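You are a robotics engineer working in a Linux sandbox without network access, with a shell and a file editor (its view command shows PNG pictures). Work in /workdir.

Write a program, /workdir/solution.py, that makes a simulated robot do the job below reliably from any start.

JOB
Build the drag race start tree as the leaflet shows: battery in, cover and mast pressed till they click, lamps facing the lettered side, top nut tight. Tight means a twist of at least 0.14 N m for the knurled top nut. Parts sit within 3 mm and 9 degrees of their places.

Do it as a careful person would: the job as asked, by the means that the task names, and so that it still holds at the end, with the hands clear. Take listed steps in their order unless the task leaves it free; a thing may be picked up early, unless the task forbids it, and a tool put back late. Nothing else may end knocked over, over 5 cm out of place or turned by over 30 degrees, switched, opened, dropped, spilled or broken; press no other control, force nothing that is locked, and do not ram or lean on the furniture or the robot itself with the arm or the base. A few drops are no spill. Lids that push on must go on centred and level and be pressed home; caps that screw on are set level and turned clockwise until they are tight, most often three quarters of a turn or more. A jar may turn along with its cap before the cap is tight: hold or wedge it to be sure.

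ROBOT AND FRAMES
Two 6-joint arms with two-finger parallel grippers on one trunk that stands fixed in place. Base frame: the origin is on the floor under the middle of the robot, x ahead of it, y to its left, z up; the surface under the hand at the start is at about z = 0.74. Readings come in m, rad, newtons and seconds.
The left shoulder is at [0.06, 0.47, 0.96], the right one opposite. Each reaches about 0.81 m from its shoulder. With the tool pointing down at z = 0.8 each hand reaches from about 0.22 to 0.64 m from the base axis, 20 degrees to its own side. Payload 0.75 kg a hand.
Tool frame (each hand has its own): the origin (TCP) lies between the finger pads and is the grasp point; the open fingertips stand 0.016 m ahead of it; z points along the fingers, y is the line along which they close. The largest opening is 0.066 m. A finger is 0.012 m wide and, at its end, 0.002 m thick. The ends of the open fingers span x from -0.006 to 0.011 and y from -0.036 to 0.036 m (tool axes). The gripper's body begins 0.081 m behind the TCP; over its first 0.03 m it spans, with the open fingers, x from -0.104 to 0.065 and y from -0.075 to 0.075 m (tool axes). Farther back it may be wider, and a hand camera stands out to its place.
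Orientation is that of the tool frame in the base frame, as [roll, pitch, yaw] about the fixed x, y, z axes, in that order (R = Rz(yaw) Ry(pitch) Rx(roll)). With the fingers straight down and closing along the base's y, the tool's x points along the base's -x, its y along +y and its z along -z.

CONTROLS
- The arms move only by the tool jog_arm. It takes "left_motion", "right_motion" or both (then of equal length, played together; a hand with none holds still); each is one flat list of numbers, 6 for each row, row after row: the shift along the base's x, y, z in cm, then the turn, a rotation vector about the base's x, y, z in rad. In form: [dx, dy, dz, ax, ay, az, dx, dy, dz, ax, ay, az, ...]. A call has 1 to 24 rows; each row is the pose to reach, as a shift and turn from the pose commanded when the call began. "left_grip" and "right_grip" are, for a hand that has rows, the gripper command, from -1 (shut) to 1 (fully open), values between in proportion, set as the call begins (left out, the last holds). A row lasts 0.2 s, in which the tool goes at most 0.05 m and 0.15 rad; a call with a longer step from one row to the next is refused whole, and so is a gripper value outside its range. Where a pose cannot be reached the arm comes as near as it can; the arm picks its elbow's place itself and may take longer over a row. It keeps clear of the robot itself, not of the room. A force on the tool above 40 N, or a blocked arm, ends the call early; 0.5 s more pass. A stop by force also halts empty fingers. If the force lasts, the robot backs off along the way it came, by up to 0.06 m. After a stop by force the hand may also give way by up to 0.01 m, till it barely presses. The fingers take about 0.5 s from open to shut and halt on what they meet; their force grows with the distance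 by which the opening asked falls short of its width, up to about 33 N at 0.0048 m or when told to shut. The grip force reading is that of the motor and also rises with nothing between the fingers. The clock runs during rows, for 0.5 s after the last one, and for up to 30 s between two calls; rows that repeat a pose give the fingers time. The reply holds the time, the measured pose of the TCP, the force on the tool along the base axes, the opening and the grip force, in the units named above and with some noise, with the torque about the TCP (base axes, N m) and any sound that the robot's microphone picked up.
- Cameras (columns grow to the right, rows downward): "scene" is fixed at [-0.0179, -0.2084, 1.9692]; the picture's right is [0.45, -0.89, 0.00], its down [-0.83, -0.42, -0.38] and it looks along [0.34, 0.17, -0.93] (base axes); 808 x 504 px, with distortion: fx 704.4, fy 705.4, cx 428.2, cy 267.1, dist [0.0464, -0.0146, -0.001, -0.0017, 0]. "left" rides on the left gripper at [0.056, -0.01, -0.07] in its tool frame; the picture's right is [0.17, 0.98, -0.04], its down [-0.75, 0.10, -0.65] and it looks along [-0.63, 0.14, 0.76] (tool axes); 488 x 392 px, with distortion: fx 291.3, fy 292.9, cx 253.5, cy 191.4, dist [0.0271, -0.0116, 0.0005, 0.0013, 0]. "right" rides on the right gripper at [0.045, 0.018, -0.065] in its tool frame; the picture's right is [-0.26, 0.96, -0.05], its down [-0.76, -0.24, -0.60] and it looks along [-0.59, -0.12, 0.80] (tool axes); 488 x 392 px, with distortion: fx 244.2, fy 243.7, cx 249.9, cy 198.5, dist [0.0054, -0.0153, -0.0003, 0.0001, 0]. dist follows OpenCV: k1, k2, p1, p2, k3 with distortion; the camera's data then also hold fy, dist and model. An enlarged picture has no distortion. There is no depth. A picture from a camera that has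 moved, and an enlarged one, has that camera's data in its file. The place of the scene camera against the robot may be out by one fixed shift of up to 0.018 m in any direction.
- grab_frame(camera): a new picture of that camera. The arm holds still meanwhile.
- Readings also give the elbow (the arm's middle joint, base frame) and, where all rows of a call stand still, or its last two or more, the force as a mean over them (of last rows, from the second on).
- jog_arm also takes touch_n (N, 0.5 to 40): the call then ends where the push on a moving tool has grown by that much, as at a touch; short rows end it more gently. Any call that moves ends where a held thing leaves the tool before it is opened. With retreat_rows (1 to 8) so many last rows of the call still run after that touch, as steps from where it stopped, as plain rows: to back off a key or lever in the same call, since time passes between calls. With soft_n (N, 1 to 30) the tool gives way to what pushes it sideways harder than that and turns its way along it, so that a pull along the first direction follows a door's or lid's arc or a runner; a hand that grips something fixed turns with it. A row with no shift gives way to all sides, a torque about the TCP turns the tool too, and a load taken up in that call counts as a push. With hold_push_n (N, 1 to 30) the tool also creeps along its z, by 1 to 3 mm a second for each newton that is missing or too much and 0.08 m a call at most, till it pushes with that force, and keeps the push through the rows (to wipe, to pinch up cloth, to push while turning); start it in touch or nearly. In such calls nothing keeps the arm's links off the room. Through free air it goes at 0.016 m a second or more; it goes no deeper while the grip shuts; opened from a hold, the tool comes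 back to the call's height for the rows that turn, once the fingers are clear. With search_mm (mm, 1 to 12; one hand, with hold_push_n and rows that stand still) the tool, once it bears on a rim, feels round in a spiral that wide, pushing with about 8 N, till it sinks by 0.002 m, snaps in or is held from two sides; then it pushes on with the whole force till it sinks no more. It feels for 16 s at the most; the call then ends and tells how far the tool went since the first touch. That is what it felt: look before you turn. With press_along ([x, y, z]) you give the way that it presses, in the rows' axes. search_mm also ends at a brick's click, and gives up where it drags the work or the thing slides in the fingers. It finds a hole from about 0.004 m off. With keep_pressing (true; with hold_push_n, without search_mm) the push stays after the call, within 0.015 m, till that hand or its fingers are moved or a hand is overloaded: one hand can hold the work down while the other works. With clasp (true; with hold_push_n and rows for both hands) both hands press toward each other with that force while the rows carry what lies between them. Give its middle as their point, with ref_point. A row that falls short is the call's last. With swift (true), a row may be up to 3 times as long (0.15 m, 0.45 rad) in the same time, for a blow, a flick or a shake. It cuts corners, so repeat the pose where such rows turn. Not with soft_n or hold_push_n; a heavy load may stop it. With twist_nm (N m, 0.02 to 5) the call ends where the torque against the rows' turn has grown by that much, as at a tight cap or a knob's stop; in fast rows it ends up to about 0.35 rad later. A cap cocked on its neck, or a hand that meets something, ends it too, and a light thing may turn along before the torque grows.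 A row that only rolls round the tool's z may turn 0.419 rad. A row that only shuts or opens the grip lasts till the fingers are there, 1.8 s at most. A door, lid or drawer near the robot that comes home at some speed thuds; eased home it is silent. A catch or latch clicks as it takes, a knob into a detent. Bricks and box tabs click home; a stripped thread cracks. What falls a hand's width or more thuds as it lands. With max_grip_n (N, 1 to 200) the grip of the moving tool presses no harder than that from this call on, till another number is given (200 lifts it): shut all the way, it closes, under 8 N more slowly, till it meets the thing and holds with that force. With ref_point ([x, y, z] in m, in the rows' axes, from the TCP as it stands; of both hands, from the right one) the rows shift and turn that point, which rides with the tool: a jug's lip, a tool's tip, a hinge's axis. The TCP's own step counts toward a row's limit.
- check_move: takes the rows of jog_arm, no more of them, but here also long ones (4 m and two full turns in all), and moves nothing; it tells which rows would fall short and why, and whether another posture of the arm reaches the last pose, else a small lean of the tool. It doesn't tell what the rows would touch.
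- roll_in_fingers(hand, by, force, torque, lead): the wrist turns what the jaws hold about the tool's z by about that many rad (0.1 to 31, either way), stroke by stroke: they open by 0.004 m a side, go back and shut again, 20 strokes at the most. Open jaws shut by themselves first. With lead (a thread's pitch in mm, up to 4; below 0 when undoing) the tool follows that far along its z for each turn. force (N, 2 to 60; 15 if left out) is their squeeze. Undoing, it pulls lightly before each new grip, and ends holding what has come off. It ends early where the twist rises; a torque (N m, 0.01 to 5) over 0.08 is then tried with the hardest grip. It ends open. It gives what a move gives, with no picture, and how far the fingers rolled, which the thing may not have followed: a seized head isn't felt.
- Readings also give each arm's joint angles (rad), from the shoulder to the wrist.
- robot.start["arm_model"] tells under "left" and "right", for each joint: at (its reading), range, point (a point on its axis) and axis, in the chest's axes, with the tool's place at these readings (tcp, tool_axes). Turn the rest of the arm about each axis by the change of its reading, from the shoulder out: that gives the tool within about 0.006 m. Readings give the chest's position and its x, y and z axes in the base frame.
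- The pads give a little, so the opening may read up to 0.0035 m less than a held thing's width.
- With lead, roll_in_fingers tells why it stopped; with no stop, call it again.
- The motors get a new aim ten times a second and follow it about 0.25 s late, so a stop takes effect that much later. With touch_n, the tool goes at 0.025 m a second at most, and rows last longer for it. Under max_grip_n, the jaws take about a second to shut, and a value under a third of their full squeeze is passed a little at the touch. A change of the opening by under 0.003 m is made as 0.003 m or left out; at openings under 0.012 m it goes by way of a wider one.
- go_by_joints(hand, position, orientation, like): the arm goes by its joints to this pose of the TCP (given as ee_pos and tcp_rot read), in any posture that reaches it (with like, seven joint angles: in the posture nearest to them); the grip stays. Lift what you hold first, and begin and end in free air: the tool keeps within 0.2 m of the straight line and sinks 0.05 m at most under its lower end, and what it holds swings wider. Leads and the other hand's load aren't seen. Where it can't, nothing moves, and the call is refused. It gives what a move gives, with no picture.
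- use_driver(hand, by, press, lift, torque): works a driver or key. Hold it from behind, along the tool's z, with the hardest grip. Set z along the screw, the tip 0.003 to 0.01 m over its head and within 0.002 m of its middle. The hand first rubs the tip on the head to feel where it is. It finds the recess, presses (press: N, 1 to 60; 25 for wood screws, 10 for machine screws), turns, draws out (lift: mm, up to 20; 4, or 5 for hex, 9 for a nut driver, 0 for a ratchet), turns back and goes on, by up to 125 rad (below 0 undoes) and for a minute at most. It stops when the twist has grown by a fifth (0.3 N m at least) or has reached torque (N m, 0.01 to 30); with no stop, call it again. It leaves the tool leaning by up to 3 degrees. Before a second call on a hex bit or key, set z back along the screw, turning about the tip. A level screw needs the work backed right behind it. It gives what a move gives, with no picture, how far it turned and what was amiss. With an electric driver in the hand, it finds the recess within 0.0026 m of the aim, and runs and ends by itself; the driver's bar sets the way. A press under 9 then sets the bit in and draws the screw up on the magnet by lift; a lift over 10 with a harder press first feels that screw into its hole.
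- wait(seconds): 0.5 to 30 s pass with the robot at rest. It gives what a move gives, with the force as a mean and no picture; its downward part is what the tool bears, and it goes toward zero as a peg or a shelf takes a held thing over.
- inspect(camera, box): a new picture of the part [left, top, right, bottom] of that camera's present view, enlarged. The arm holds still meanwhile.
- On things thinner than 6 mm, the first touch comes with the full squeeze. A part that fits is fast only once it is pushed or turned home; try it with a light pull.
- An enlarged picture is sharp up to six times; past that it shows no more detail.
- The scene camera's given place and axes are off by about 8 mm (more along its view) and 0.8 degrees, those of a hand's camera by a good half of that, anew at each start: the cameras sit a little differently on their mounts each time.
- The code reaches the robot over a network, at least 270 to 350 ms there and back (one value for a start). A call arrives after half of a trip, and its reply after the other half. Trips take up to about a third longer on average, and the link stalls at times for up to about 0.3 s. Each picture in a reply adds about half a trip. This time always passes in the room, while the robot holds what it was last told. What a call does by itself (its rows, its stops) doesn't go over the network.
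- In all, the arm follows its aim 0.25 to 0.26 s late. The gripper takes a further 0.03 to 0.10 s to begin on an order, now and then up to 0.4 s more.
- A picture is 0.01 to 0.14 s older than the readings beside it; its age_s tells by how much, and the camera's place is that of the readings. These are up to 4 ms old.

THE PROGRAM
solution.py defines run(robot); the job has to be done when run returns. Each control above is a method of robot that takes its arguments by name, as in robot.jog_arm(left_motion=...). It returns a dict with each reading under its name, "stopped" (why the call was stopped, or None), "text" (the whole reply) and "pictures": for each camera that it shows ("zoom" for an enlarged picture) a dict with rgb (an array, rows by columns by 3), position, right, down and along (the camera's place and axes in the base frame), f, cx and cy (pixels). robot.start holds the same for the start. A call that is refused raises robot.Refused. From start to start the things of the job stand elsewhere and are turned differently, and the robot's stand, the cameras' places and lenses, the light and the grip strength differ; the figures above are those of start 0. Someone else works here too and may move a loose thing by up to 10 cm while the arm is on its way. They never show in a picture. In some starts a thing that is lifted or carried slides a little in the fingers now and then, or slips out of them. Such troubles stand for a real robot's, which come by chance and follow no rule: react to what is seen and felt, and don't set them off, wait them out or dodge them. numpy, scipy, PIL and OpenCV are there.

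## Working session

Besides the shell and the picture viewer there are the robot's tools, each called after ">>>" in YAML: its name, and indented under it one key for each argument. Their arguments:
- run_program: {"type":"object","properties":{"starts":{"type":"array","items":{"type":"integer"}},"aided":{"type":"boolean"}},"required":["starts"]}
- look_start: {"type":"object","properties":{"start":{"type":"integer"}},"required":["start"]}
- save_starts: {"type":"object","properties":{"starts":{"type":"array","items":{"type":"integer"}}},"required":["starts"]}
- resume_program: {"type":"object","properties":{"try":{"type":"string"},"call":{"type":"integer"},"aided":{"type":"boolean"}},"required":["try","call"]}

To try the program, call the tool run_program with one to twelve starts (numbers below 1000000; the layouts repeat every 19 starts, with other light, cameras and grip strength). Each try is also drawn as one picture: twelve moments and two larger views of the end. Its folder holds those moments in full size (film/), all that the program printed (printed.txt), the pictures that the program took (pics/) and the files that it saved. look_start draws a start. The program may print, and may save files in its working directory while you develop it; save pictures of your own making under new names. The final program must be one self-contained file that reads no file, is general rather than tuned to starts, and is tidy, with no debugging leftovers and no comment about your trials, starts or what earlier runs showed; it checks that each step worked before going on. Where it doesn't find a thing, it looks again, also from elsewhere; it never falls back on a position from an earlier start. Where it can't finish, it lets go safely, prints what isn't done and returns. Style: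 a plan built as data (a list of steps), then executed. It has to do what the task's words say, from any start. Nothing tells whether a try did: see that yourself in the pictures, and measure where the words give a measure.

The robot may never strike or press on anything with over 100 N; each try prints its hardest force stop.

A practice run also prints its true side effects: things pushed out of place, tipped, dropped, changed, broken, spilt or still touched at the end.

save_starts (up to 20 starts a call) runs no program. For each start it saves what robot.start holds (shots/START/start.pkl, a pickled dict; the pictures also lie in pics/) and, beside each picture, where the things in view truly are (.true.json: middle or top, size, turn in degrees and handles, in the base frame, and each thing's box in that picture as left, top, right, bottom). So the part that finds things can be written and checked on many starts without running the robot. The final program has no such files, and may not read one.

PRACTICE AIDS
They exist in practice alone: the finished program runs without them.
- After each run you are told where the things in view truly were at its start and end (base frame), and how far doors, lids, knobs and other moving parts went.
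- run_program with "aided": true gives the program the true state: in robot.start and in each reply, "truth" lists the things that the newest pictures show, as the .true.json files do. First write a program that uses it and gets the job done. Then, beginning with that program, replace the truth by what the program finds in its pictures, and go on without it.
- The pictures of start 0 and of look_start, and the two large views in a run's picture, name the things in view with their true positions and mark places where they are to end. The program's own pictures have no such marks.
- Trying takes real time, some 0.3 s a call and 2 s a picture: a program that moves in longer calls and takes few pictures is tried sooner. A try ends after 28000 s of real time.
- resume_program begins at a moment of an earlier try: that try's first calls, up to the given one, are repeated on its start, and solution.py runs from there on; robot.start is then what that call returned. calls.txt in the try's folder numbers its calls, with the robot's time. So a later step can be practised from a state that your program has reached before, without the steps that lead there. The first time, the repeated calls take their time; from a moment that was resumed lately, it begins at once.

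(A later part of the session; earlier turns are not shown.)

```bash
cd /workdir && cat src/d_shapes.py src/e_arm.py
```

```text
# ---------------------------------------------------------------- the kit's parts, in mm at nominal size
# In each part's frame z is up from its underside and -y is the front, as it sits on the finished tree.

PLATE_TOP, SOCKET_TOP, SOCKET_X, BAY_TOP, BAY_X = 17.8, 37.8, -28.0, 22.6, 42.05
POD_HEIGHT, MAST_SHOULDER, MAST_NECK, MAST_TOP = 21.0, 143.3, 145.9, 158.6
BLOCK_TOP, BLOCK_FLOOR = 27.9, 5.0


def base_shape():
    shape = Shape(2.0)
    shape.prism(rectangle(70.2, 40.1, 2), rectangle(70.2, 40.1, PLATE_TOP - 2), (0.2, 0, 0.4))
    shape.prism(rectangle(70.2, 40.1, PLATE_TOP - 2), rectangle(68.2, 38.1, PLATE_TOP), (0, 0, 0.3))
    shape.prism(*(rectangle(14.05, 14.05, z, SOCKET_X) for z in (PLATE_TOP, SOCKET_TOP)), (0.3, 0.5, 0.7))
    shape.loop(rectangle(6.2, 6.2, SOCKET_TOP, SOCKET_X), -1, 2)
    for half_x, half_y, inside in ((16.3, 27.3, -1), (13.9, 24.9, 1)):
        shape.loop(rectangle(half_x, half_y, BAY_TOP, BAY_X))
        shape.loop(rectangle(half_x, half_y, PLATE_TOP, BAY_X), inside)
    for side in (-1, 1):
        shape.solid(*(rectangle(1.2, 27.3, z, BAY_X + side * 15.1) for z in (PLATE_TOP - 1, BAY_TOP)))
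        shape.solid(*(rectangle(16.3, 1.2, z, BAY_X, side * 26.1) for z in (PLATE_TOP - 1, BAY_TOP)))
    return shape


def battery_shape():
    shape = Shape()
    shape.prism(rectangle(13.3, 22.9, 1.7, y=1.4), rectangle(13.3, 22.9, 15.7, y=1.4), (0.5, 0, 0.7))
    shape.prism(rectangle(13.3, 22.9, 15.7, y=1.4), rectangle(11.6, 21.2, 17.4, y=1.4), (0, 0, 0.7))
    for side in (-1, 1):
        shape.line((-11.6, -10.4, 8.7 + side * 8.7), (11.6, -10.4, 8.7 + side * 8.7), (0, 1, 0), 2)
        shape.line((side * 13.3, -10.4, 1.7), (side * 13.3, -10.4, 15.7), (0, 1, 0))
    return shape


def cover_shape():
    shape = Shape()
    shape.prism(rectangle(19.7, 30.7, 0), rectangle(19.7, 30.7, 22.9), (0.6, 1, 1))
    for vent in range(-3, 4):
        shape.loop(rectangle(12.1, 0.7, 23.1, y=4.0 * vent), -1, 0.6)
    return shape


def mast_shape():
    shape = Shape(2.0)
    shape.prism(rectangle(6, 6, 0), rectangle(6, 6, MAST_SHOULDER))
    shape.prism(rectangle(6, 6, MAST_SHOULDER), rectangle(3.2, 3.2, MAST_NECK), (0, 1, 1))
    shape.solid(circle(2.2, MAST_NECK), circle(2.2, MAST_TOP))
    shape.loop(circle(2.2, MAST_TOP, 12))
    for side in (-1, 1):
        shape.line((0, 0, MAST_NECK), (0, 0, MAST_TOP), radius=side * 2.85)
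    return shape


def block_shape():
    shape = Shape(2.0)
    shape.prism(rectangle(22, 22, 0), rectangle(22, 22, BLOCK_TOP))
    return shape


def pod_shape():
    shape = Shape()
    shape.prism(rectangle(29.1, 11.05, 0), rectangle(29.1, 11.05, 20.9), (0.3, 0.5, 0.6))
    shape.loop(rectangle(6.3, 6.3, 20.9), -1, 0.6)
    for side in (-1, 1):
        shape.loop(rectangle(9.15, 9.65, POD_HEIGHT, side * 18.5), 1, 1.5)
        foot, rim, *dome = (circle(radius, -11.05 - proud, 16)[:, [0, 2, 1]] + (side * 18.5, 0, 10.45)
                            for radius, proud in ((9, -1), (9, 2), (7.2, 2), (5, 5), (1.5, 6.6)))
        shape.loop(rim, 0, 1)
        shape.solid(foot, rim)
        shape.solid(*(ring[::2] for ring in dome))
        centre = np.array([side * 18.5, -9.95, 10.45])
        for way in circle(0.01, 0, 32):
            shape.line(centre, centre + way, radius=8.1)
    return shape


def nut_shape():
    shape = Shape()
    shape.prism(circle(13.3, 0, 40), circle(13.2, 17.5, 40), (0.6, 0, 1))
    for side in (-1, 1):
        shape.line((0, 0, 3), (0, 0, 15), weight=0.4, radius=side * 13.4)
    return shape


def finger_shape(width):
    """The outlines of the fingertips as the hand's own camera sees them, in the tool frame."""
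    shape = Shape()
    for side in (-1, 1):
        corners = np.array([[-1.0, -0.1, 14.3], [7.8, -0.1, 14.5], [8.5, 0.8, 16.2],
                            [-11.5, 2.85, -15], [13.1, 2.9, -15], [14.8, 14.6, -15]])
        corners = (corners + (0, width / MM / 2, 0)) * (1, side, 1)
        shape.solid(corners, corners[[2, 5]] + corners[[0, 3]] - corners[[1, 4]])
        for start, end, weight in ((0, 1, 3), (0, 3, 1), (2, 5, 1)):
            shape.line(corners[start], corners[end], unit(corners.mean(0) - corners[[start, end]].mean(0)), weight)
    return shape


def finger_solids(width):
    """The fingers at full length, as they hide things from a camera."""
    shape = Shape()
    for side in (-1, 1):
        shape.solid(*(rectangle(half_x, half_y, z, x, side * (width / MM / 2 + y))
                      for half_x, half_y, z, x, y in ((5, 0.6, 15.5, 3.5, 0.5), (26, 14, -55, 0, 19))))
    return shape


def hand_spheres(width):
    """Centres and radii of spheres that cover the fingers, the gripper's body, its camera and the wrist."""
    spheres = []
    for z, half, radius in ((14.5, 5, 1.5), (10, 6.5, 2), (4, 8, 3), (-4, 10.5, 4.5), (-14, 13.5, 6.5),
                            (-27, 17, 9), (-43, 22, 11), (-62, 25, 14)):
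        for side, across in product((-1, 1), (-1, 0, 1)):
            spheres.append((2.5 + 0.05 * z + across * (half - radius), side * (width / MM / 2 + radius + 0.05 * (14.5 - z)), z, radius))
    spheres += [(x, y, -96, 19) for x in (-12, 5, 22) for y in np.linspace(-62, 62, 8)]
    spheres += [(x, y, -124, 30) for x in (-45, -65, -85) for y in (-6, 6)]
    spheres += [(52, y, z, 20) for y in (-12, 12) for z in (-74, -96)]
    spheres += [(0, 0, z, 40) for z in (-125, -150, -175, -200)]
    return np.array(spheres) * MM


@dataclass(frozen=True, eq=False)
class Kind:
    """What is known of one sort of part; lengths in mm."""
    shape: Shape
    boxes: tuple            # (low, high) corners of the boxes that cover it
    period: float           # the turn about z after which it is the same again
    grips: tuple = ()       # (direction of closing about z, width, point for the fingertips, cost)
    paint: tuple = ()       # points on its coloured surfaces


QUARTER = np.pi / 2
BASE = Kind(base_shape(), (((-70, -40, 0), (70, 40, PLATE_TOP)), ((-42, -14, 0), (-14, 14, SOCKET_TOP)),
                           ((26, -27, 0), (58, 27, BAY_TOP))), 4 * QUARTER,
            ((0, 28.1, (SOCKET_X, 0, 25), 0), (QUARTER, 28.1, (SOCKET_X + 2, 0, 25), 0.5)),
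            tuple(product((-55, 0, 15), (-28, 0, 28), (PLATE_TOP,))))
BATTERY = Kind(battery_shape(), (((-13.3, -24.3, 0), (13.3, 24.3, 17.4)),), 4 * QUARTER,
               ((0, 26.6, (0, 0, 9.5), 0), (QUARTER, 48.6, (0, 0, 9.5), 3)),
               tuple(product((-10, 10), (-7, 0, 20), (0, 17.4))) + tuple(product((-13.3, 13.3), (-5, 8, 20), (9,))))
COVER = Kind(cover_shape(), (((-19.7, -30.7, 0), (19.7, 30.7, 23)),), 2 * QUARTER, ((0, 39.4, (0, 0, 11.5), 0),))
MAST = Kind(mast_shape(), (((-6, -6, 0), (6, 6, MAST_TOP)),), QUARTER,
            tuple((way, 12, (0, 0, z), cost) for way in (0, QUARTER) for z, cost in ((95, 0), (125, 1))))
BLOCK = Kind(block_shape(), (((-22, -22, 0), (22, 22, BLOCK_TOP)),), QUARTER)
POD = Kind(pod_shape(), (((-29.1, -11.05, 0), (29.1, 11.05, POD_HEIGHT)), ((-27, -18, 2), (-10, 0, 19)),
                         ((10, -18, 2), (27, 0, 19))), 4 * QUARTER,
           ((QUARTER, 22.1, (0, 0, 11), 0), (0, 58.2, (0, 0, 11), 1.5)),
           tuple(product((-23, -14, 14, 23), (-5, 5), (POD_HEIGHT,))) + tuple(product((-21, -16, 16, 21), (-16,), (6, 15))))
NUT = Kind(nut_shape(), (((-13.5, -13.5, 0), (13.5, 13.5, 20)),), 0.01,
           tuple((way, 27, (0, 0, 9), 0) for way in np.arange(6) * np.pi / 6),
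           tuple(product((-7, 7), (-7, 7), (0, 19))))

TINTS = {"red": (0.81, -0.48, -0.33), "green": (-0.49, 0.81, -0.32), "amber": (0.61, 0.17, -0.78),
         "blue": (-0.6, -0.18, 0.78), "white": (0, 0, 0)}

# ---------------------------------------------------------------- the arms

HALF_PLAY = np.array([3.2, 10.5, 6.5, 2.5, 2.5, 4.0]) * 1e-3     # each joint's friction band, rad
TIP = np.array([3.4, 0.0, 15.5]) * MM                            # middle between the fingertips, tool frame
FULL_WIDTH = 66 * MM
CAMERA_SLACK = (6 * MM,) * 3 + (0.008,) * 3 + (FIXED,)


class Trouble(Exception):
    """A step did not work out as planned."""


class Chain:
    """Closed-form kinematics of one arm: a waist, two links and a three-axis wrist."""

    def __init__(self, model, chest):
        points, tcp = apply(chest, model["point"]), apply(chest, model["tcp"])
        self.shoulder = points[1]
        self.upper, self.fore = norm(points[3] - points[1]), norm(points[5] - points[3])
        self.hand = norm(tcp - points[5])
        moving = [0, 1, 3, 4, 5, 6]
        self.limits = np.array(model["range"])[moving]
        axes = chest[:3, :3] @ np.array(model["tool_axes"]).T
        zero = self.joints(frame(axes, tcp)) - np.array(model["at"])[moving]
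        self.limits[1:3] += zero[1:3, None]

    @staticmethod
    def _swing(about_z, about_y):
        cz, sz, cy, sy = np.cos(about_z), np.sin(about_z), np.cos(about_y), np.sin(about_y)
        return np.stack([cz * cy, -sz, cz * sy, sz * cy, cz, sz * sy, -sy, 0 * sy, cy], -1).reshape(cz.shape + (3, 3))

    def links(self, q):
        """Elbow, wrist and tool pose for one set of joint angles or for an array of sets."""
        fore = self._swing(q[..., 0], q[..., 1] + q[..., 2])
        elbow = self.shoulder + self.upper * self._swing(q[..., 0], q[..., 1])[..., 2]
        wrist = elbow + self.fore * fore[..., 2]
        tool = np.zeros(q.shape[:-1] + (4, 4)) + np.eye(4)
        tool[..., :3, :3] = fore @ self._swing(q[..., 3], q[..., 4]) @ self._swing(q[..., 5], 0 * q[..., 5])
        tool[..., :3, 3] = wrist + self.hand * tool[..., :3, 2]
        return elbow, wrist, tool

    def tool(self, q):
        return self.links(q)[2]

    def joints(self, tool):
        """Joint angles for tool poses; out of reach, the elbow comes out straight."""
        to = tool[..., :3, 3] - self.hand * tool[..., :3, 2] - self.shoulder
        bend = (norm(to) ** 2 - self.upper ** 2 - self.fore ** 2) / (2 * self.upper * self.fore)
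        elbow = np.arccos(np.clip(bend, -1, 1))
        waist = np.arctan2(to[..., 1], to[..., 0])
        shoulder = np.arctan2(norm(to[..., :2]), to[..., 2]) - np.arctan2(
            self.fore * np.sin(elbow), self.upper + self.fore * np.cos(elbow))
        rest = np.swapaxes(self._swing(waist, shoulder + elbow), -1, -2) @ tool[..., :3, :3]
        return np.stack([waist, shoulder, elbow, np.arctan2(rest[..., 1, 2], rest[..., 0, 2]),
                         np.arccos(np.clip(rest[..., 2, 2], -1, 1)),
                         np.arctan2(rest[..., 2, 1], -rest[..., 2, 0])], -1)

    @staticmethod
    def burden(q):
        """How much of its greatest load by gravity each joint bears."""
        level, plumb = np.sin(q[..., 1] + q[..., 2]), np.cos(q[..., 1] + q[..., 2])
        roll, pitch = q[..., 3], q[..., 4]
        elbow = level + 0.25 * (level * np.cos(pitch) + plumb * np.cos(roll) * np.sin(pitch))
        return np.stack([0 * roll, 0.6 * np.sin(q[..., 1]) + 0.4 * elbow, elbow, -level * np.sin(roll) * np.sin(pitch),
                         plumb * np.sin(pitch) + level * np.cos(roll) * np.cos(pitch), 0 * roll], -1)


class Calibration:
    """Where the tool truly is over the mat for given joint readings, learned from the hand's pictures."""

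    SPREAD = np.r_[[0.015] * 3, 0.008, 0.008, 0.04,      # the robot's stand
                   [0.001] * 3, 0.008, 0.008, 0.04,      # the tool on the wrist
                   FIXED, [0.03] * 4, FIXED,             # the joints' zeros
                   FIXED, [0.02] * 4, FIXED]             # the joints' give under gravity
    NOISE = np.r_[[0.7 * MM] * 3, [0.003] * 3]

    def __init__(self, chain, stand):
        self.chain, self.stand = chain, stand
        self.values = np.zeros(len(self.SPREAD))
        self.doubt = np.diag(self.SPREAD ** 2)
        self.touch_up = np.eye(4)
        self.samples = []

    def _ends(self, values):
        pivot = shift(*self.chain.shoulder)
        return nudged(self.stand @ pivot, values[:6]) @ inverse(pivot), nudged(self.touch_up, values[6:12])

    def links(self, q, values=None):
        values = self.values if values is None else values
        stand, mount = self._ends(values)
        elbow, wrist, tool = self.chain.links(q + values[12:18] + values[18:] * self.chain.burden(q))
        return apply(stand, elbow), apply(stand, wrist), stand @ tool @ mount

    def tool(self, q, values=None):
        return self.links(q, values)[2]

    def joints(self, tool):
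        stand, mount = self._ends(self.values)
        true = self.chain.joints(inverse(stand) @ tool @ inverse(mount))
        q = true
        for _ in range(3):
            q = true - self.values[12:18] - self.values[18:] * self.chain.burden(q)
        return q

    def _slopes(self, q):
        here = self.tool(q)
        return np.stack([gap(here, self.tool(q, self.values + step)) for step in 1e-5 * np.eye(len(self.values))], -1) / 1e-5

    def uncertainty(self, q):
        slopes = self._slopes(q)[:2]
        return float(np.sqrt(np.trace(slopes @ self.doubt @ slopes.T)))

    def learn(self, q, tool):
        self.samples = [sample for sample in self.samples if norm(sample[0] - q) > 0.05] + [(q, tool)]
        angles, tools = map(np.array, zip(*self.samples))
        self.touch_up = np.eye(4)
        for leeway in (1e3, 4.0, 4.0):
            miss = gap(self.tool(angles), tools) / self.NOISE
            trust = 1 / np.sqrt(1 + (norm(miss)[:, None] / leeway) ** 2)
            slopes = (self._slopes(angles) * (trust / self.NOISE)[..., None]).reshape(-1, len(self.values))
            self.doubt = np.linalg.inv(slopes.T @ slopes + np.diag(self.SPREAD ** -2))
            self.values += self.doubt @ (slopes.T @ (trust * miss).ravel() - self.values / self.SPREAD ** 2)
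        self.touch_up = inverse(self.tool(q)) @ tool


class Link:
    """The line to the robot: keeps the newest readings and what the microphone has heard."""

    def __init__(self, robot):
        self.robot, self.start, self.readings = robot, robot.start, robot.start
        self.clicks = 0

    def call(self, control, **arguments):
        try:
            reply = getattr(self.robot, control)(**arguments)
        except self.robot.Refused as refusal:
            raise Trouble(f"{control} was refused: {refusal}") from refusal
        if "left_ee_pos" in reply:
            self.readings = reply
        self.clicks += "click" in reply["text"].lower()
        return reply

    def picture(self, camera, pose, points=None):
        """The camera's whole view, or an enlargement of the part that shows the points."""
        whole = View(self.start["pictures"][camera])
        whole.pose = pose
        low, high = np.zeros(2), whole.size
        if points is not None:
            pixels = np.clip(whole.project(points), 0, whole.size)
            size = whole.size * np.clip((np.ptp(pixels, axis=0) / whole.size).max() * 1.15, 1 / 6, 1)
            low = np.clip((pixels.min(0) + pixels.max(0) - size) / 2, 0, whole.size - size)
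            high = low + size
        view = View(self.call("inspect", camera=camera, box=np.r_[low, high].astype(int).tolist())["pictures"]["zoom"])
        view.pose = pose
        return view


class Arm:
    """One arm: its readings, its hand camera, and moves that allow for the joints' sag and friction."""

    SAG = np.array([0.0, 0.026, 0.010, 0.004, 0.008, 0.0])

    def __init__(self, link, name):
        self.link, self.name = link, name
        self.chain = Chain(link.start["arm_model"][name], shift(*link.start["chest position"]))
        self.calibration = Calibration(self.chain, np.eye(4))
        self.mount = inverse(self.read_pose) @ View(link.start["pictures"][name]).given
        self.mount_known = False
        self.side = np.zeros(6)        # where in its friction band each joint's command lies, -1 to 1
        self.bias = np.zeros(6)
        self.aim = self._commands(self.q, self.side)

    def reading(self, what):
        return np.asarray(self.link.readings[f"{self.name}_{what}"], float)

    @property
    def read_pose(self):
        return frame(Rotation.from_euler("xyz", self.reading("tcp_rot")).as_matrix(), self.reading("ee_pos"))

    @property
    def q(self):
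        return self.chain.joints(self.read_pose)

    @property
    def pose(self):
        return self.calibration.tool(self.q)

    @property
    def width(self):
        return float(self.reading("width"))

    @property
    def lag(self):
        """How far the tool is held back from where it would rest in free air."""
        free = self.q + self.aim - self._commands(self.q, self.side)
        return gap(self.pose, self.calibration.tool(free))

    def picture(self, points=None):
        return self.link.picture(self.name, self.pose @ self.mount, points)

    def _commands(self, q, side):
        return q - self.SAG * self.chain.burden(q) + self.bias + side * HALF_PLAY

    def send(self, commands, width=None, **options):
        """Play rows of joint commands."""
        if width is not None:
            options[f"{self.name}_grip"] = float(np.clip(2 * width / FULL_WIDTH - 1, -1, 1))
        for batch in np.array_split(commands, -(-len(commands) // 24)):
            rows = gap(self.chain.tool(self.aim), self.chain.tool(batch)) * (100, 100, 100, 1, 1, 1)
            reply = self.link.call("jog_arm", **{f"{self.name}_motion": rows.ravel().tolist()}, **options)
            self.aim = batch[-1]
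            if reply["stopped"]:
                self.resume()
                break
        return reply

    def resume(self):
        """Take up the command anew after the robot has changed it by itself."""
        self.side, self.bias = np.zeros(6), np.zeros(6)
        self.aim = self._commands(self.q, self.side)

    def grip(self, width, rows=1):
        return self.send([self.aim] * rows, width)

    def follow(self, path, free=True, rest=2, **options):
        """Run through joint readings, a row each; after a move in free air, relearn the joints' lag."""
        start = last = self.q
        commands = []
        for q in path:
            self.side = np.clip(self.side + (q - last) / 0.0007, -1, 1)
            commands.append(self._commands(q, self.side))
            last = q
        reply = self.send(commands + commands[-1:] * rest, **options)
        if free and not reply["stopped"]:
            lead = self.aim - self._commands(self.q, 0)
            moved = ((self.q - start) * self.side > 0.001) | (np.abs(last - start) > 0.02)
            self.side = np.where(moved & (np.abs(self.side) == 1), self.side, np.clip(lead / HALF_PLAY, -1, 1))
            self.bias = self.bias + lead - self.side * HALF_PLAY
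        return reply

    def line(self, goal, step, start=None):
        """Joint readings along the straight way to a tool pose."""
        start = self.pose if start is None else start
        way = gap(start, goal)
        rows = int(max(norm(way[:3]) / step, norm(way[3:]) / min(8 * step, 0.1))) + 1
        return self.calibration.joints(np.array([nudged(start, way * (row + 1) / rows) for row in range(rows)]))

    def arc(self, start, end):
        """Joint readings along the way by the joints between two postures, easing in and out."""
        rows = 2
        while True:
            share = np.linspace(0, 1, rows + 1)
            path = start + np.outer(share - 0.04 * np.sin(2 * np.pi * share), end - start)
            steps = gap(self.chain.tool(path[:-1]), self.chain.tool(path[1:]))
            if norm(steps[:, :3]).max() < 0.03 and norm(steps[:, 3:]).max() < 0.11:
                return path[1:]
            rows += 1 + rows // 8

    def glide(self, goal, step=8 * MM, **options):
        return self.follow(self.line(goal, step), **options)

    def trim(self, goal, point=TIP, within=0.3 * MM, tries=4):
        """Bring a point that rides with the tool over its goal, mostly by the joints with little friction."""
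        care = 1 / np.array([0.1 * MM, 0.1 * MM, 0.6 * MM, 0.004, 0.004, 0.004])
        ease = np.diag(1 / np.array([8, 3, 3, 10, 10, 30]) ** 2 * 1e6)
        for _ in range(tries):
            here = self.pose @ shift(*point)
            miss = gap(here, goal @ shift(*point))
            if norm(miss[:2]) < within and abs(miss[2]) < 1.2 * MM and norm(miss[3:]) < 0.015:
                return
            slopes = gap(here, self.calibration.tool(self.q + 1e-5 * np.eye(6)) @ shift(*point)) * care / 1e-5
            self.follow([self.q + np.linalg.solve(slopes @ slopes.T + ease, slopes @ (care * miss))])
```

```bash
cd /workdir && cat src/f_bench.py dev/hooks.py dev/build.sh dev/common.py dev/ld.py
```

```text
# ---------------------------------------------------------------- the bench: what lies where
# The world frame is the mat's: z up from its surface, x along its grid and away from the robot.

TABLE_GUESS = 0.74
WORK_AREA = np.array(list(product(np.linspace(0.2, 0.65, 16), np.linspace(-0.46, 0.44, 31), (0.02,))))
MAT_RIM = 22 * MM               # from the outermost crossings of the grid to the mat's edge
LEAFLET_LEAN = np.radians(22)


class Part:
    """One thing of the kit. Its seat is its place on the base, in mm."""

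    def __init__(self, name, kind, tint=None, seat=(0, 0, 0)):
        self.name, self.kind, self.tint, self.nominal_seat = name, kind, tint, np.array(seat) * MM
        self.pose = None
        self.seated = False
        self.resize(1.0)

    def resize(self, scale):
        self.scale = scale
        self.shape = self.kind.shape.placed(scale=scale)
        self.boxes = np.array(self.kind.boxes) * MM * scale
        self.seat = shift(*self.nominal_seat * scale)
        self.corners = np.array(list(product(*zip(self.boxes[:, 0].min(0), self.boxes[:, 1].max(0)))))
        self.middle = self.boxes[0].mean(0)

    @property
    def place(self):
        return apply(self.pose, self.middle)

    def rests(self):
        """The poses in which it can lie on the table with its middle over the origin; upright first."""
        turns = [(0, 0, 0), (QUARTER, 0, 0), (-QUARTER, 0, 0), (np.pi, 0, 0), (0, QUARTER, 0), (0, -QUARTER, 0)]
        return [self.lying(turn(vector), (0, 0)) for vector in turns]

    def lying(self, axes, spot):
        return frame(axes, np.r_[spot - (axes @ self.middle)[:2], -(self.corners @ axes[2]).min()])


def tint_at(view, part, pose, blockers=()):
    """The colour of a part's paint against the mat's grey, as a vector that grows with saturation."""
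    points = np.array(part.kind.paint).reshape(-1, 3) * MM * part.scale
    points = apply(pose, points[~hidden(apply(inverse(pose), view.eye), points, part.shape.solids, -0.2 * MM)])
    points = points[view.shows(points) & ~hidden(view.eye, points, blockers, MM)]
    if not len(points):
        return np.zeros(3)
    tints = np.log((view.colours(points) + 20) / (view.cache["grey"] + 20))
    tints -= tints.mean(1, keepdims=True)
    return tints[np.argsort(norm(tints))[len(tints) // 2:]].mean(0)


def tint_match(tint, name):
    """Above zero where a measured tint is the named colour."""
    along = tint @ TINTS[name]
    return 0.12 - norm(tint) if name == "white" else along - 2 * norm(tint - along * np.array(TINTS[name])) - 0.04


def merit(found):
    return found.count * (found.share - 0.35)


class Bench:
    """Finds the mat and the parts on it, and keeps track of them."""

    def __init__(self, link, arms, parts):
        self.link, self.arms = link, arms
        self.base, self.block = Part("base", BASE, "amber"), Part("mast holder", BLOCK)
        self.parts = [self.base, self.block, *parts]
        self.mast = next(part for part in parts if part.kind is MAST)
        self.held = None
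        self.sized = False
        self.bare = np.zeros((0, 3))
        self.scene_given = View(link.start["pictures"]["scene"]).given
        self._set_stand(shift(z=-TABLE_GUESS))

    def _set_stand(self, stand):
        self.stand, self.scene = stand, stand @ self.scene_given
        for arm in self.arms:
            arm.calibration.stand = stand

    def standing(self, *but):
        return [part for part in self.parts if part.pose is not None and part is not self.held and part not in but]

    def tree(self):
        return [part for part in self.parts if part.seated or part is self.base]

    def put_base(self, pose):
        for part in self.tree():
            part.pose = pose @ part.seat

    def solids(self, *but):
        return [solid for part in self.standing(*but) for solid in part.shape.placed(part.pose).solids]

    # ---- the scene camera

    def _scene_views(self, points):
        """The scene camera's whole view and enlarged tiles that cover the points."""
        whole = self.link.picture("scene", self.scene)
        pixels = whole.project(points[whole.shows(points)])
        size = whole.size * np.clip(whole.pixels_per_mm(points.mean(0)) / 2.2, 1 / 6, 1) / 1.15
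        counts = np.ceil(np.ptp(pixels, axis=0) / size / 1.08).astype(int)
        views = [whole]
        for corner in product(*map(np.linspace, pixels.min(0), pixels.max(0) - size, counts)):
            if ((pixels >= corner) & (pixels <= corner + size)).all(1).sum() > 2:
                rays = whole.rays(np.array([corner, corner + size]))
                views.append(self.link.picture("scene", self.scene, apply(self.scene, rays)))
        return views

    def find_mat(self):
        """Lay the world frame on the mat's grid; gives an overhead view of the mat."""
        views = self._scene_views(WORK_AREA)
        lines = [np.concatenate(part) for part in zip(*map(grid_lines, views[1:]))]
        found = grid_pose(lines, upright((0, 0, 0), -grid_heading(lines, self.scene)) @ self.scene)
        if found is None:
            raise Trouble("the mat is not to be seen")
        stand, middle = found[0] @ inverse(self.scene_given), np.array([0.4, 0, TABLE_GUESS])
        self._set_stand(upright(apply(stand, middle), yaw_of(stand)) @ shift(*-middle))
        self.scene = found[0]
        for view in views:
            view.pose = self.scene
        area = (0.05, -0.6), (0.8, 0.65)
        self.bare = bare_mat(overhead(views, *area), *area)
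        self.low, self.high = self.bare.min(0)[:2] - MAT_RIM, self.bare.max(0)[:2] + MAT_RIM
        return self.overview(views)

    @property
    def area(self):
        """The part of the table on which things are looked for."""
        return self.low - (0.02, 0.11), self.high + (0.0, 0.01)

    def overview(self, views=None):
        low, high = self.area[0] - 0.06, self.area[1] + 0.12
        if views is None:
            views = self._scene_views(np.array(list(product(*np.linspace(*self.area, 12).T, (0.0, 0.08)))))
        view = overhead(views, low, high)
        view.cache["grey"] = np.median(view.colours(self.bare[views[0].shows(self.bare)]), 0)
        return view

    # ---- finding parts in an overhead view

    def _candidates(self, view, part, rests, wanted):
        """Fits of a part at the likeliest free places, the best first."""
        taken = [other.place for other in self.standing(part) if other is not self.block or part is not self.mast]
        blockers = self.solids(part)
        loose = ON_TABLE if self.sized else ON_TABLE[:6] + (0.05,)
        found = []
        for rest in rests:
            period = part.kind.period if abs(rest[2, 2]) > 0.5 else 2 * np.pi
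            tried = []
            for pose in sweep(view, part.shape, rest, *self.area, period):
                place = apply(pose, part.middle)
                if all(norm(place - other) > 0.018 for other in taken + tried):
                    tried.append(place)
                    for flip in np.arange(0, period - 0.001, np.pi):
                        start = upright(place, flip) @ shift(*-place) @ pose
                        found.append(fit([(view, blockers)], part.shape, start, loose, reaches=(3, 2, 1.5, 1, 0.7, 0.5)))
                if len(tried) > wanted + 3:
                    break
        if part.tint and part.kind is not POD:
            found = [one for one in found if tint_at(view, part, one.pose) @ TINTS[part.tint] > 0.12]
        best = []
        for one in sorted(found, key=merit, reverse=True):
            place = apply(one.pose, part.middle)
            if one.share > 0.5 and one.count > 20 and all(norm(place - apply(other.pose, part.middle)) > 0.02 for other in best):
                best.append(one)
        return best

    def find(self, view, parts, any_face=False):
        """Look for the parts that have no pose yet."""
        for kind in (POD, BASE, COVER, BLOCK, BATTERY, NUT, MAST):
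            wanted = [part for part in parts if part.kind is kind and part.pose is None]
            if not wanted:
                continue
            if kind is MAST and self._mast_in_holder(view):
                continue
            rests = wanted[0].rests()
            rests = rests[1:2] if kind is MAST else rests if any_face and kind not in (BASE, BLOCK) else rests[:1]
            found = self._candidates(view, wanted[0], rests, len(wanted))
            if kind is POD and found:
                self._sort_pods(view, wanted, found)
            elif found and kind is BASE:
                self.put_base(found[0].pose)
            elif found:
                wanted[0].pose = found[0].pose

    def _sort_pods(self, view, pods, found):
        if not self.sized:
            self.sized = True
            for part in self.parts:
                part.resize(float(np.median([one.scale for one in found[:3]])))
            found = self._candidates(view, pods[0], pods[0].rests()[:1], len(pods))
        found = found[:len(pods)]
        scores = np.array([[tint_match(tint_at(view, pod, one.pose), pod.tint) for one in found] for pod in pods])
        for pod, one in zip(*linear_sum_assignment(scores, maximize=True)):
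            if scores[pod, one] > -0.2:
                pods[pod].pose = found[one].pose

    def _mast_in_holder(self, view):
        if self.block.pose is not None:
            pose = self.block.pose @ shift(z=BLOCK_FLOOR * MM * self.block.scale)
            found = fit([(view, self.solids())], self.mast.shape, pose, (MM, MM, FIXED, 0.01, 0.01, 0.02, FIXED))
            if found.share > 0.35:
                self.mast.pose = pose
        return self.mast.pose is not None

    # ---- the hand cameras

    def calibrate_camera(self, arm):
        """Find how the camera sits on the hand from the fingertips in its pictures."""
        sights = []
        for width in (36 * MM, FULL_WIDTH):
            arm.grip(width, rows=2)
            view = arm.picture(apply(arm.pose, rectangle(22, width / MM / 2 + 18, 5) * MM))
            view.pose = arm.mount
            sights.append((view, finger_shape(arm.width)))
        axes = arm.mount[:3, :3].T
        offsets = np.vstack([lattice(15 * MM, MM, *axes[:2]) + axes[2] * depth for depth in np.linspace(-18, 18, 13) * MM])
        scores = sum(matches(view, shape, np.eye(4), offsets, 1.0, count=60) for view, shape in sights)
        found = fit([(view, ()) for view, _ in sights], [shape for _, shape in sights], shift(*offsets[scores.argmax()]),
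                    CAMERA_SLACK, prior=np.eye(4))
        if found.share > 0.5:
            arm.mount, arm.mount_known = inverse(found.pose) @ arm.mount, True

    def look(self, arm):
        """A picture of the hand's camera, placed by the mat's grid; the arm's calibration learns from it."""
        if not arm.mount_known and self.held is None:
            self.calibrate_camera(arm)
        view = arm.picture()
        found = grid_pose(grid_lines(view), view.pose)
        if found is not None:
            expected, view.pose = view.pose, found[0]
            doubt = arm.calibration.uncertainty(arm.q) + 2.5 * MM
            cells = lattice(min(2.5 * doubt, 0.06), GRID)
            things = sum((part.shape.placed(part.pose) for part in self.standing()), Shape())
            scores = matches(view, things, np.eye(4), cells, 1.2, self.in_hand_solids(arm), 300)
            scores -= 0.02 * (norm((view.eye - cells - expected[:3, 3])[:, :2]) / doubt) ** 2
            view.pose = shift(*-cells[scores.argmax()]) @ view.pose
            surprise = gap(expected, view.pose)
            if abs(surprise[2]) < 3 * doubt and norm(surprise[3:]) < 15 * doubt:
                arm.calibration.learn(arm.q, view.pose @ inverse(arm.mount))
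            else:
                view.pose = expected
        grey = self.bare[view.shows(self.bare)]
        view.cache["grey"] = np.median(view.colours(grey) if len(grey) else view.rgb.reshape(-1, 3), 0)
        return view

    def in_hand_solids(self, arm, *but):
        shape = finger_solids(arm.width)
        if self.held is not None and self.held not in but:
            shape += self.held.shape.placed(arm.load)
        return shape.placed(arm.pose).solids

    def sights(self, arm, views, *but):
        blockers = self.in_hand_solids(arm, *but) + self.solids(*but)
        return [(view, blockers) for view in views]

# ---------------- dev hooks (not in the final program)
import pickle as _pk, time as _time, os as _os
np.set_printoptions(precision=2,suppress=True,linewidth=170)
class _Rec:
    def __init__(s,robot):
        s.robot=robot; s.log=[]; s.start=robot.start; s.Refused=robot.Refused; s.add('start',{},robot.start); s.truth={}
    def add(s,name,kw,r):
        q={k:v for k,v in r.items() if k!='pictures'}
        q['pictures']={c:{k:v for k,v in p.items() if k!='rgb'} for c,p in r.get('pictures',{}).items()}
        s.log.append((name,kw,q))
    def __getattr__(s,name):
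        def f(**kw):
            r=getattr(s.robot,name)(**kw); s.add(name,kw,r)
            if name!='inspect':
                ex=[l for l in r['text'].split('\n') if not l.startswith(('time:','left_','right_','chest ','left joints allow','right joints allow'))]
                if ex or r['stopped']: print(f'   [{len(s.log)-1}] {name}:',r['stopped'],'|',' / '.join(ex)[:400])
            return r
        return f
_R=[None]; _DBG={}
def N(): return len(_R[0].log)-1
def say(*a): print(f'[{N()}]',*a)
def mmr(g): return np.round(np.r_[g[:3]*1000,np.degrees(g[3:])],2)
def draw(view,items,name):
    im=view.rgb[:,:,::-1].copy()
    for sh,pose,bl in items:
        pts=apply(pose,sh.seen(view.eye,pose,bl)[:,:3]); pts=pts[view.shows(pts)]
        for p in view.project(pts): cv2.circle(im,tuple(np.round(p*16).astype(int).tolist()),11,(255,0,255),-1,cv2.LINE_AA,4)
    cv2.imwrite(f'dbg_{N():04d}_{name}.jpg',im,[cv2.IMWRITE_JPEG_QUALITY,92])
_learn=Calibration.learn
def _learn2(self,q,tool):
    say('  learn surprise',mmr(gap(self.tool(q),tool)),'unc %.1f'%(self.uncertainty(q)*1000))
    _DBG.setdefault('learn',[]).append((N(),self.chain.shoulder[1]>0,q,tool,self.stand)); _learn(self,q,tool)
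Calibration.learn=_learn2
_run=run
def run(robot):
    _R[0]=_Rec(robot); t0=_time.time()
    try: _run(_R[0])
    finally:
        say('END real %.0f s cpu %.0f s'%(_time.time()-t0,_time.process_time()),'pics',sum(n=='inspect' for n,_,_ in _R[0].log))
        _pk.dump(_R[0].log,open('log.pkl','wb')); _pk.dump(_DBG,open('dbg.pkl','wb'))
#!/bin/bash
# build.sh [extra files...] : concatenate sources, extras, and dev hooks
cd /workdir; cat src/[a-y]_*.py "$@" dev/hooks.py > solution.py; python3 -c "import ast;ast.parse(open('solution.py').read())"
import sys; sys.path.insert(0,'/workdir/dev')
from ld import *
from mont import mont
import time
for _f in sorted(glob.glob('/workdir/src/[a-y]_*.py')): exec(compile(open(_f).read(),_f,'exec'))
def truth(log):
    T={}
    for n,kw,r in log[:25]:
        for t in r.get('truth',[]):
            if 'size' in t: T.setdefault((t['name'],round(t['centre'][0],2),round(t['centre'][1],2)),t)
    return list(T.values())
def toolpose(r,h): return frame(Rotation.from_euler('xyz',r[h+'_tcp_rot']).as_matrix(),r[h+'_ee_pos'])
import pickle, glob, json, os, cv2, numpy as np
np.set_printoptions(precision=4,suppress=True,linewidth=170)
def pic(f):
    p=json.load(open(f[:-4]+'.json')); p['rgb']=cv2.imread(f)[:,:,::-1].copy(); p['file']=f; return p
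def load(run):
    log=pickle.load(open(run+'/log.pkl','rb'))
    files=sorted([f for f in glob.glob(run+'/pics/*.png') if not os.path.basename(f).startswith('000_')],key=lambda f:int(os.path.basename(f).split('_')[0]))
    k=0; last=log[0][2]; out=[]
    for i,(n,kw,r) in enumerate(log):
        if 'left_ee_pos' in r: last=r
        if i and r.get('pictures'):
            if k<len(files): out.append((i,kw,files[k],last))
            k+=1
    return log,out
```

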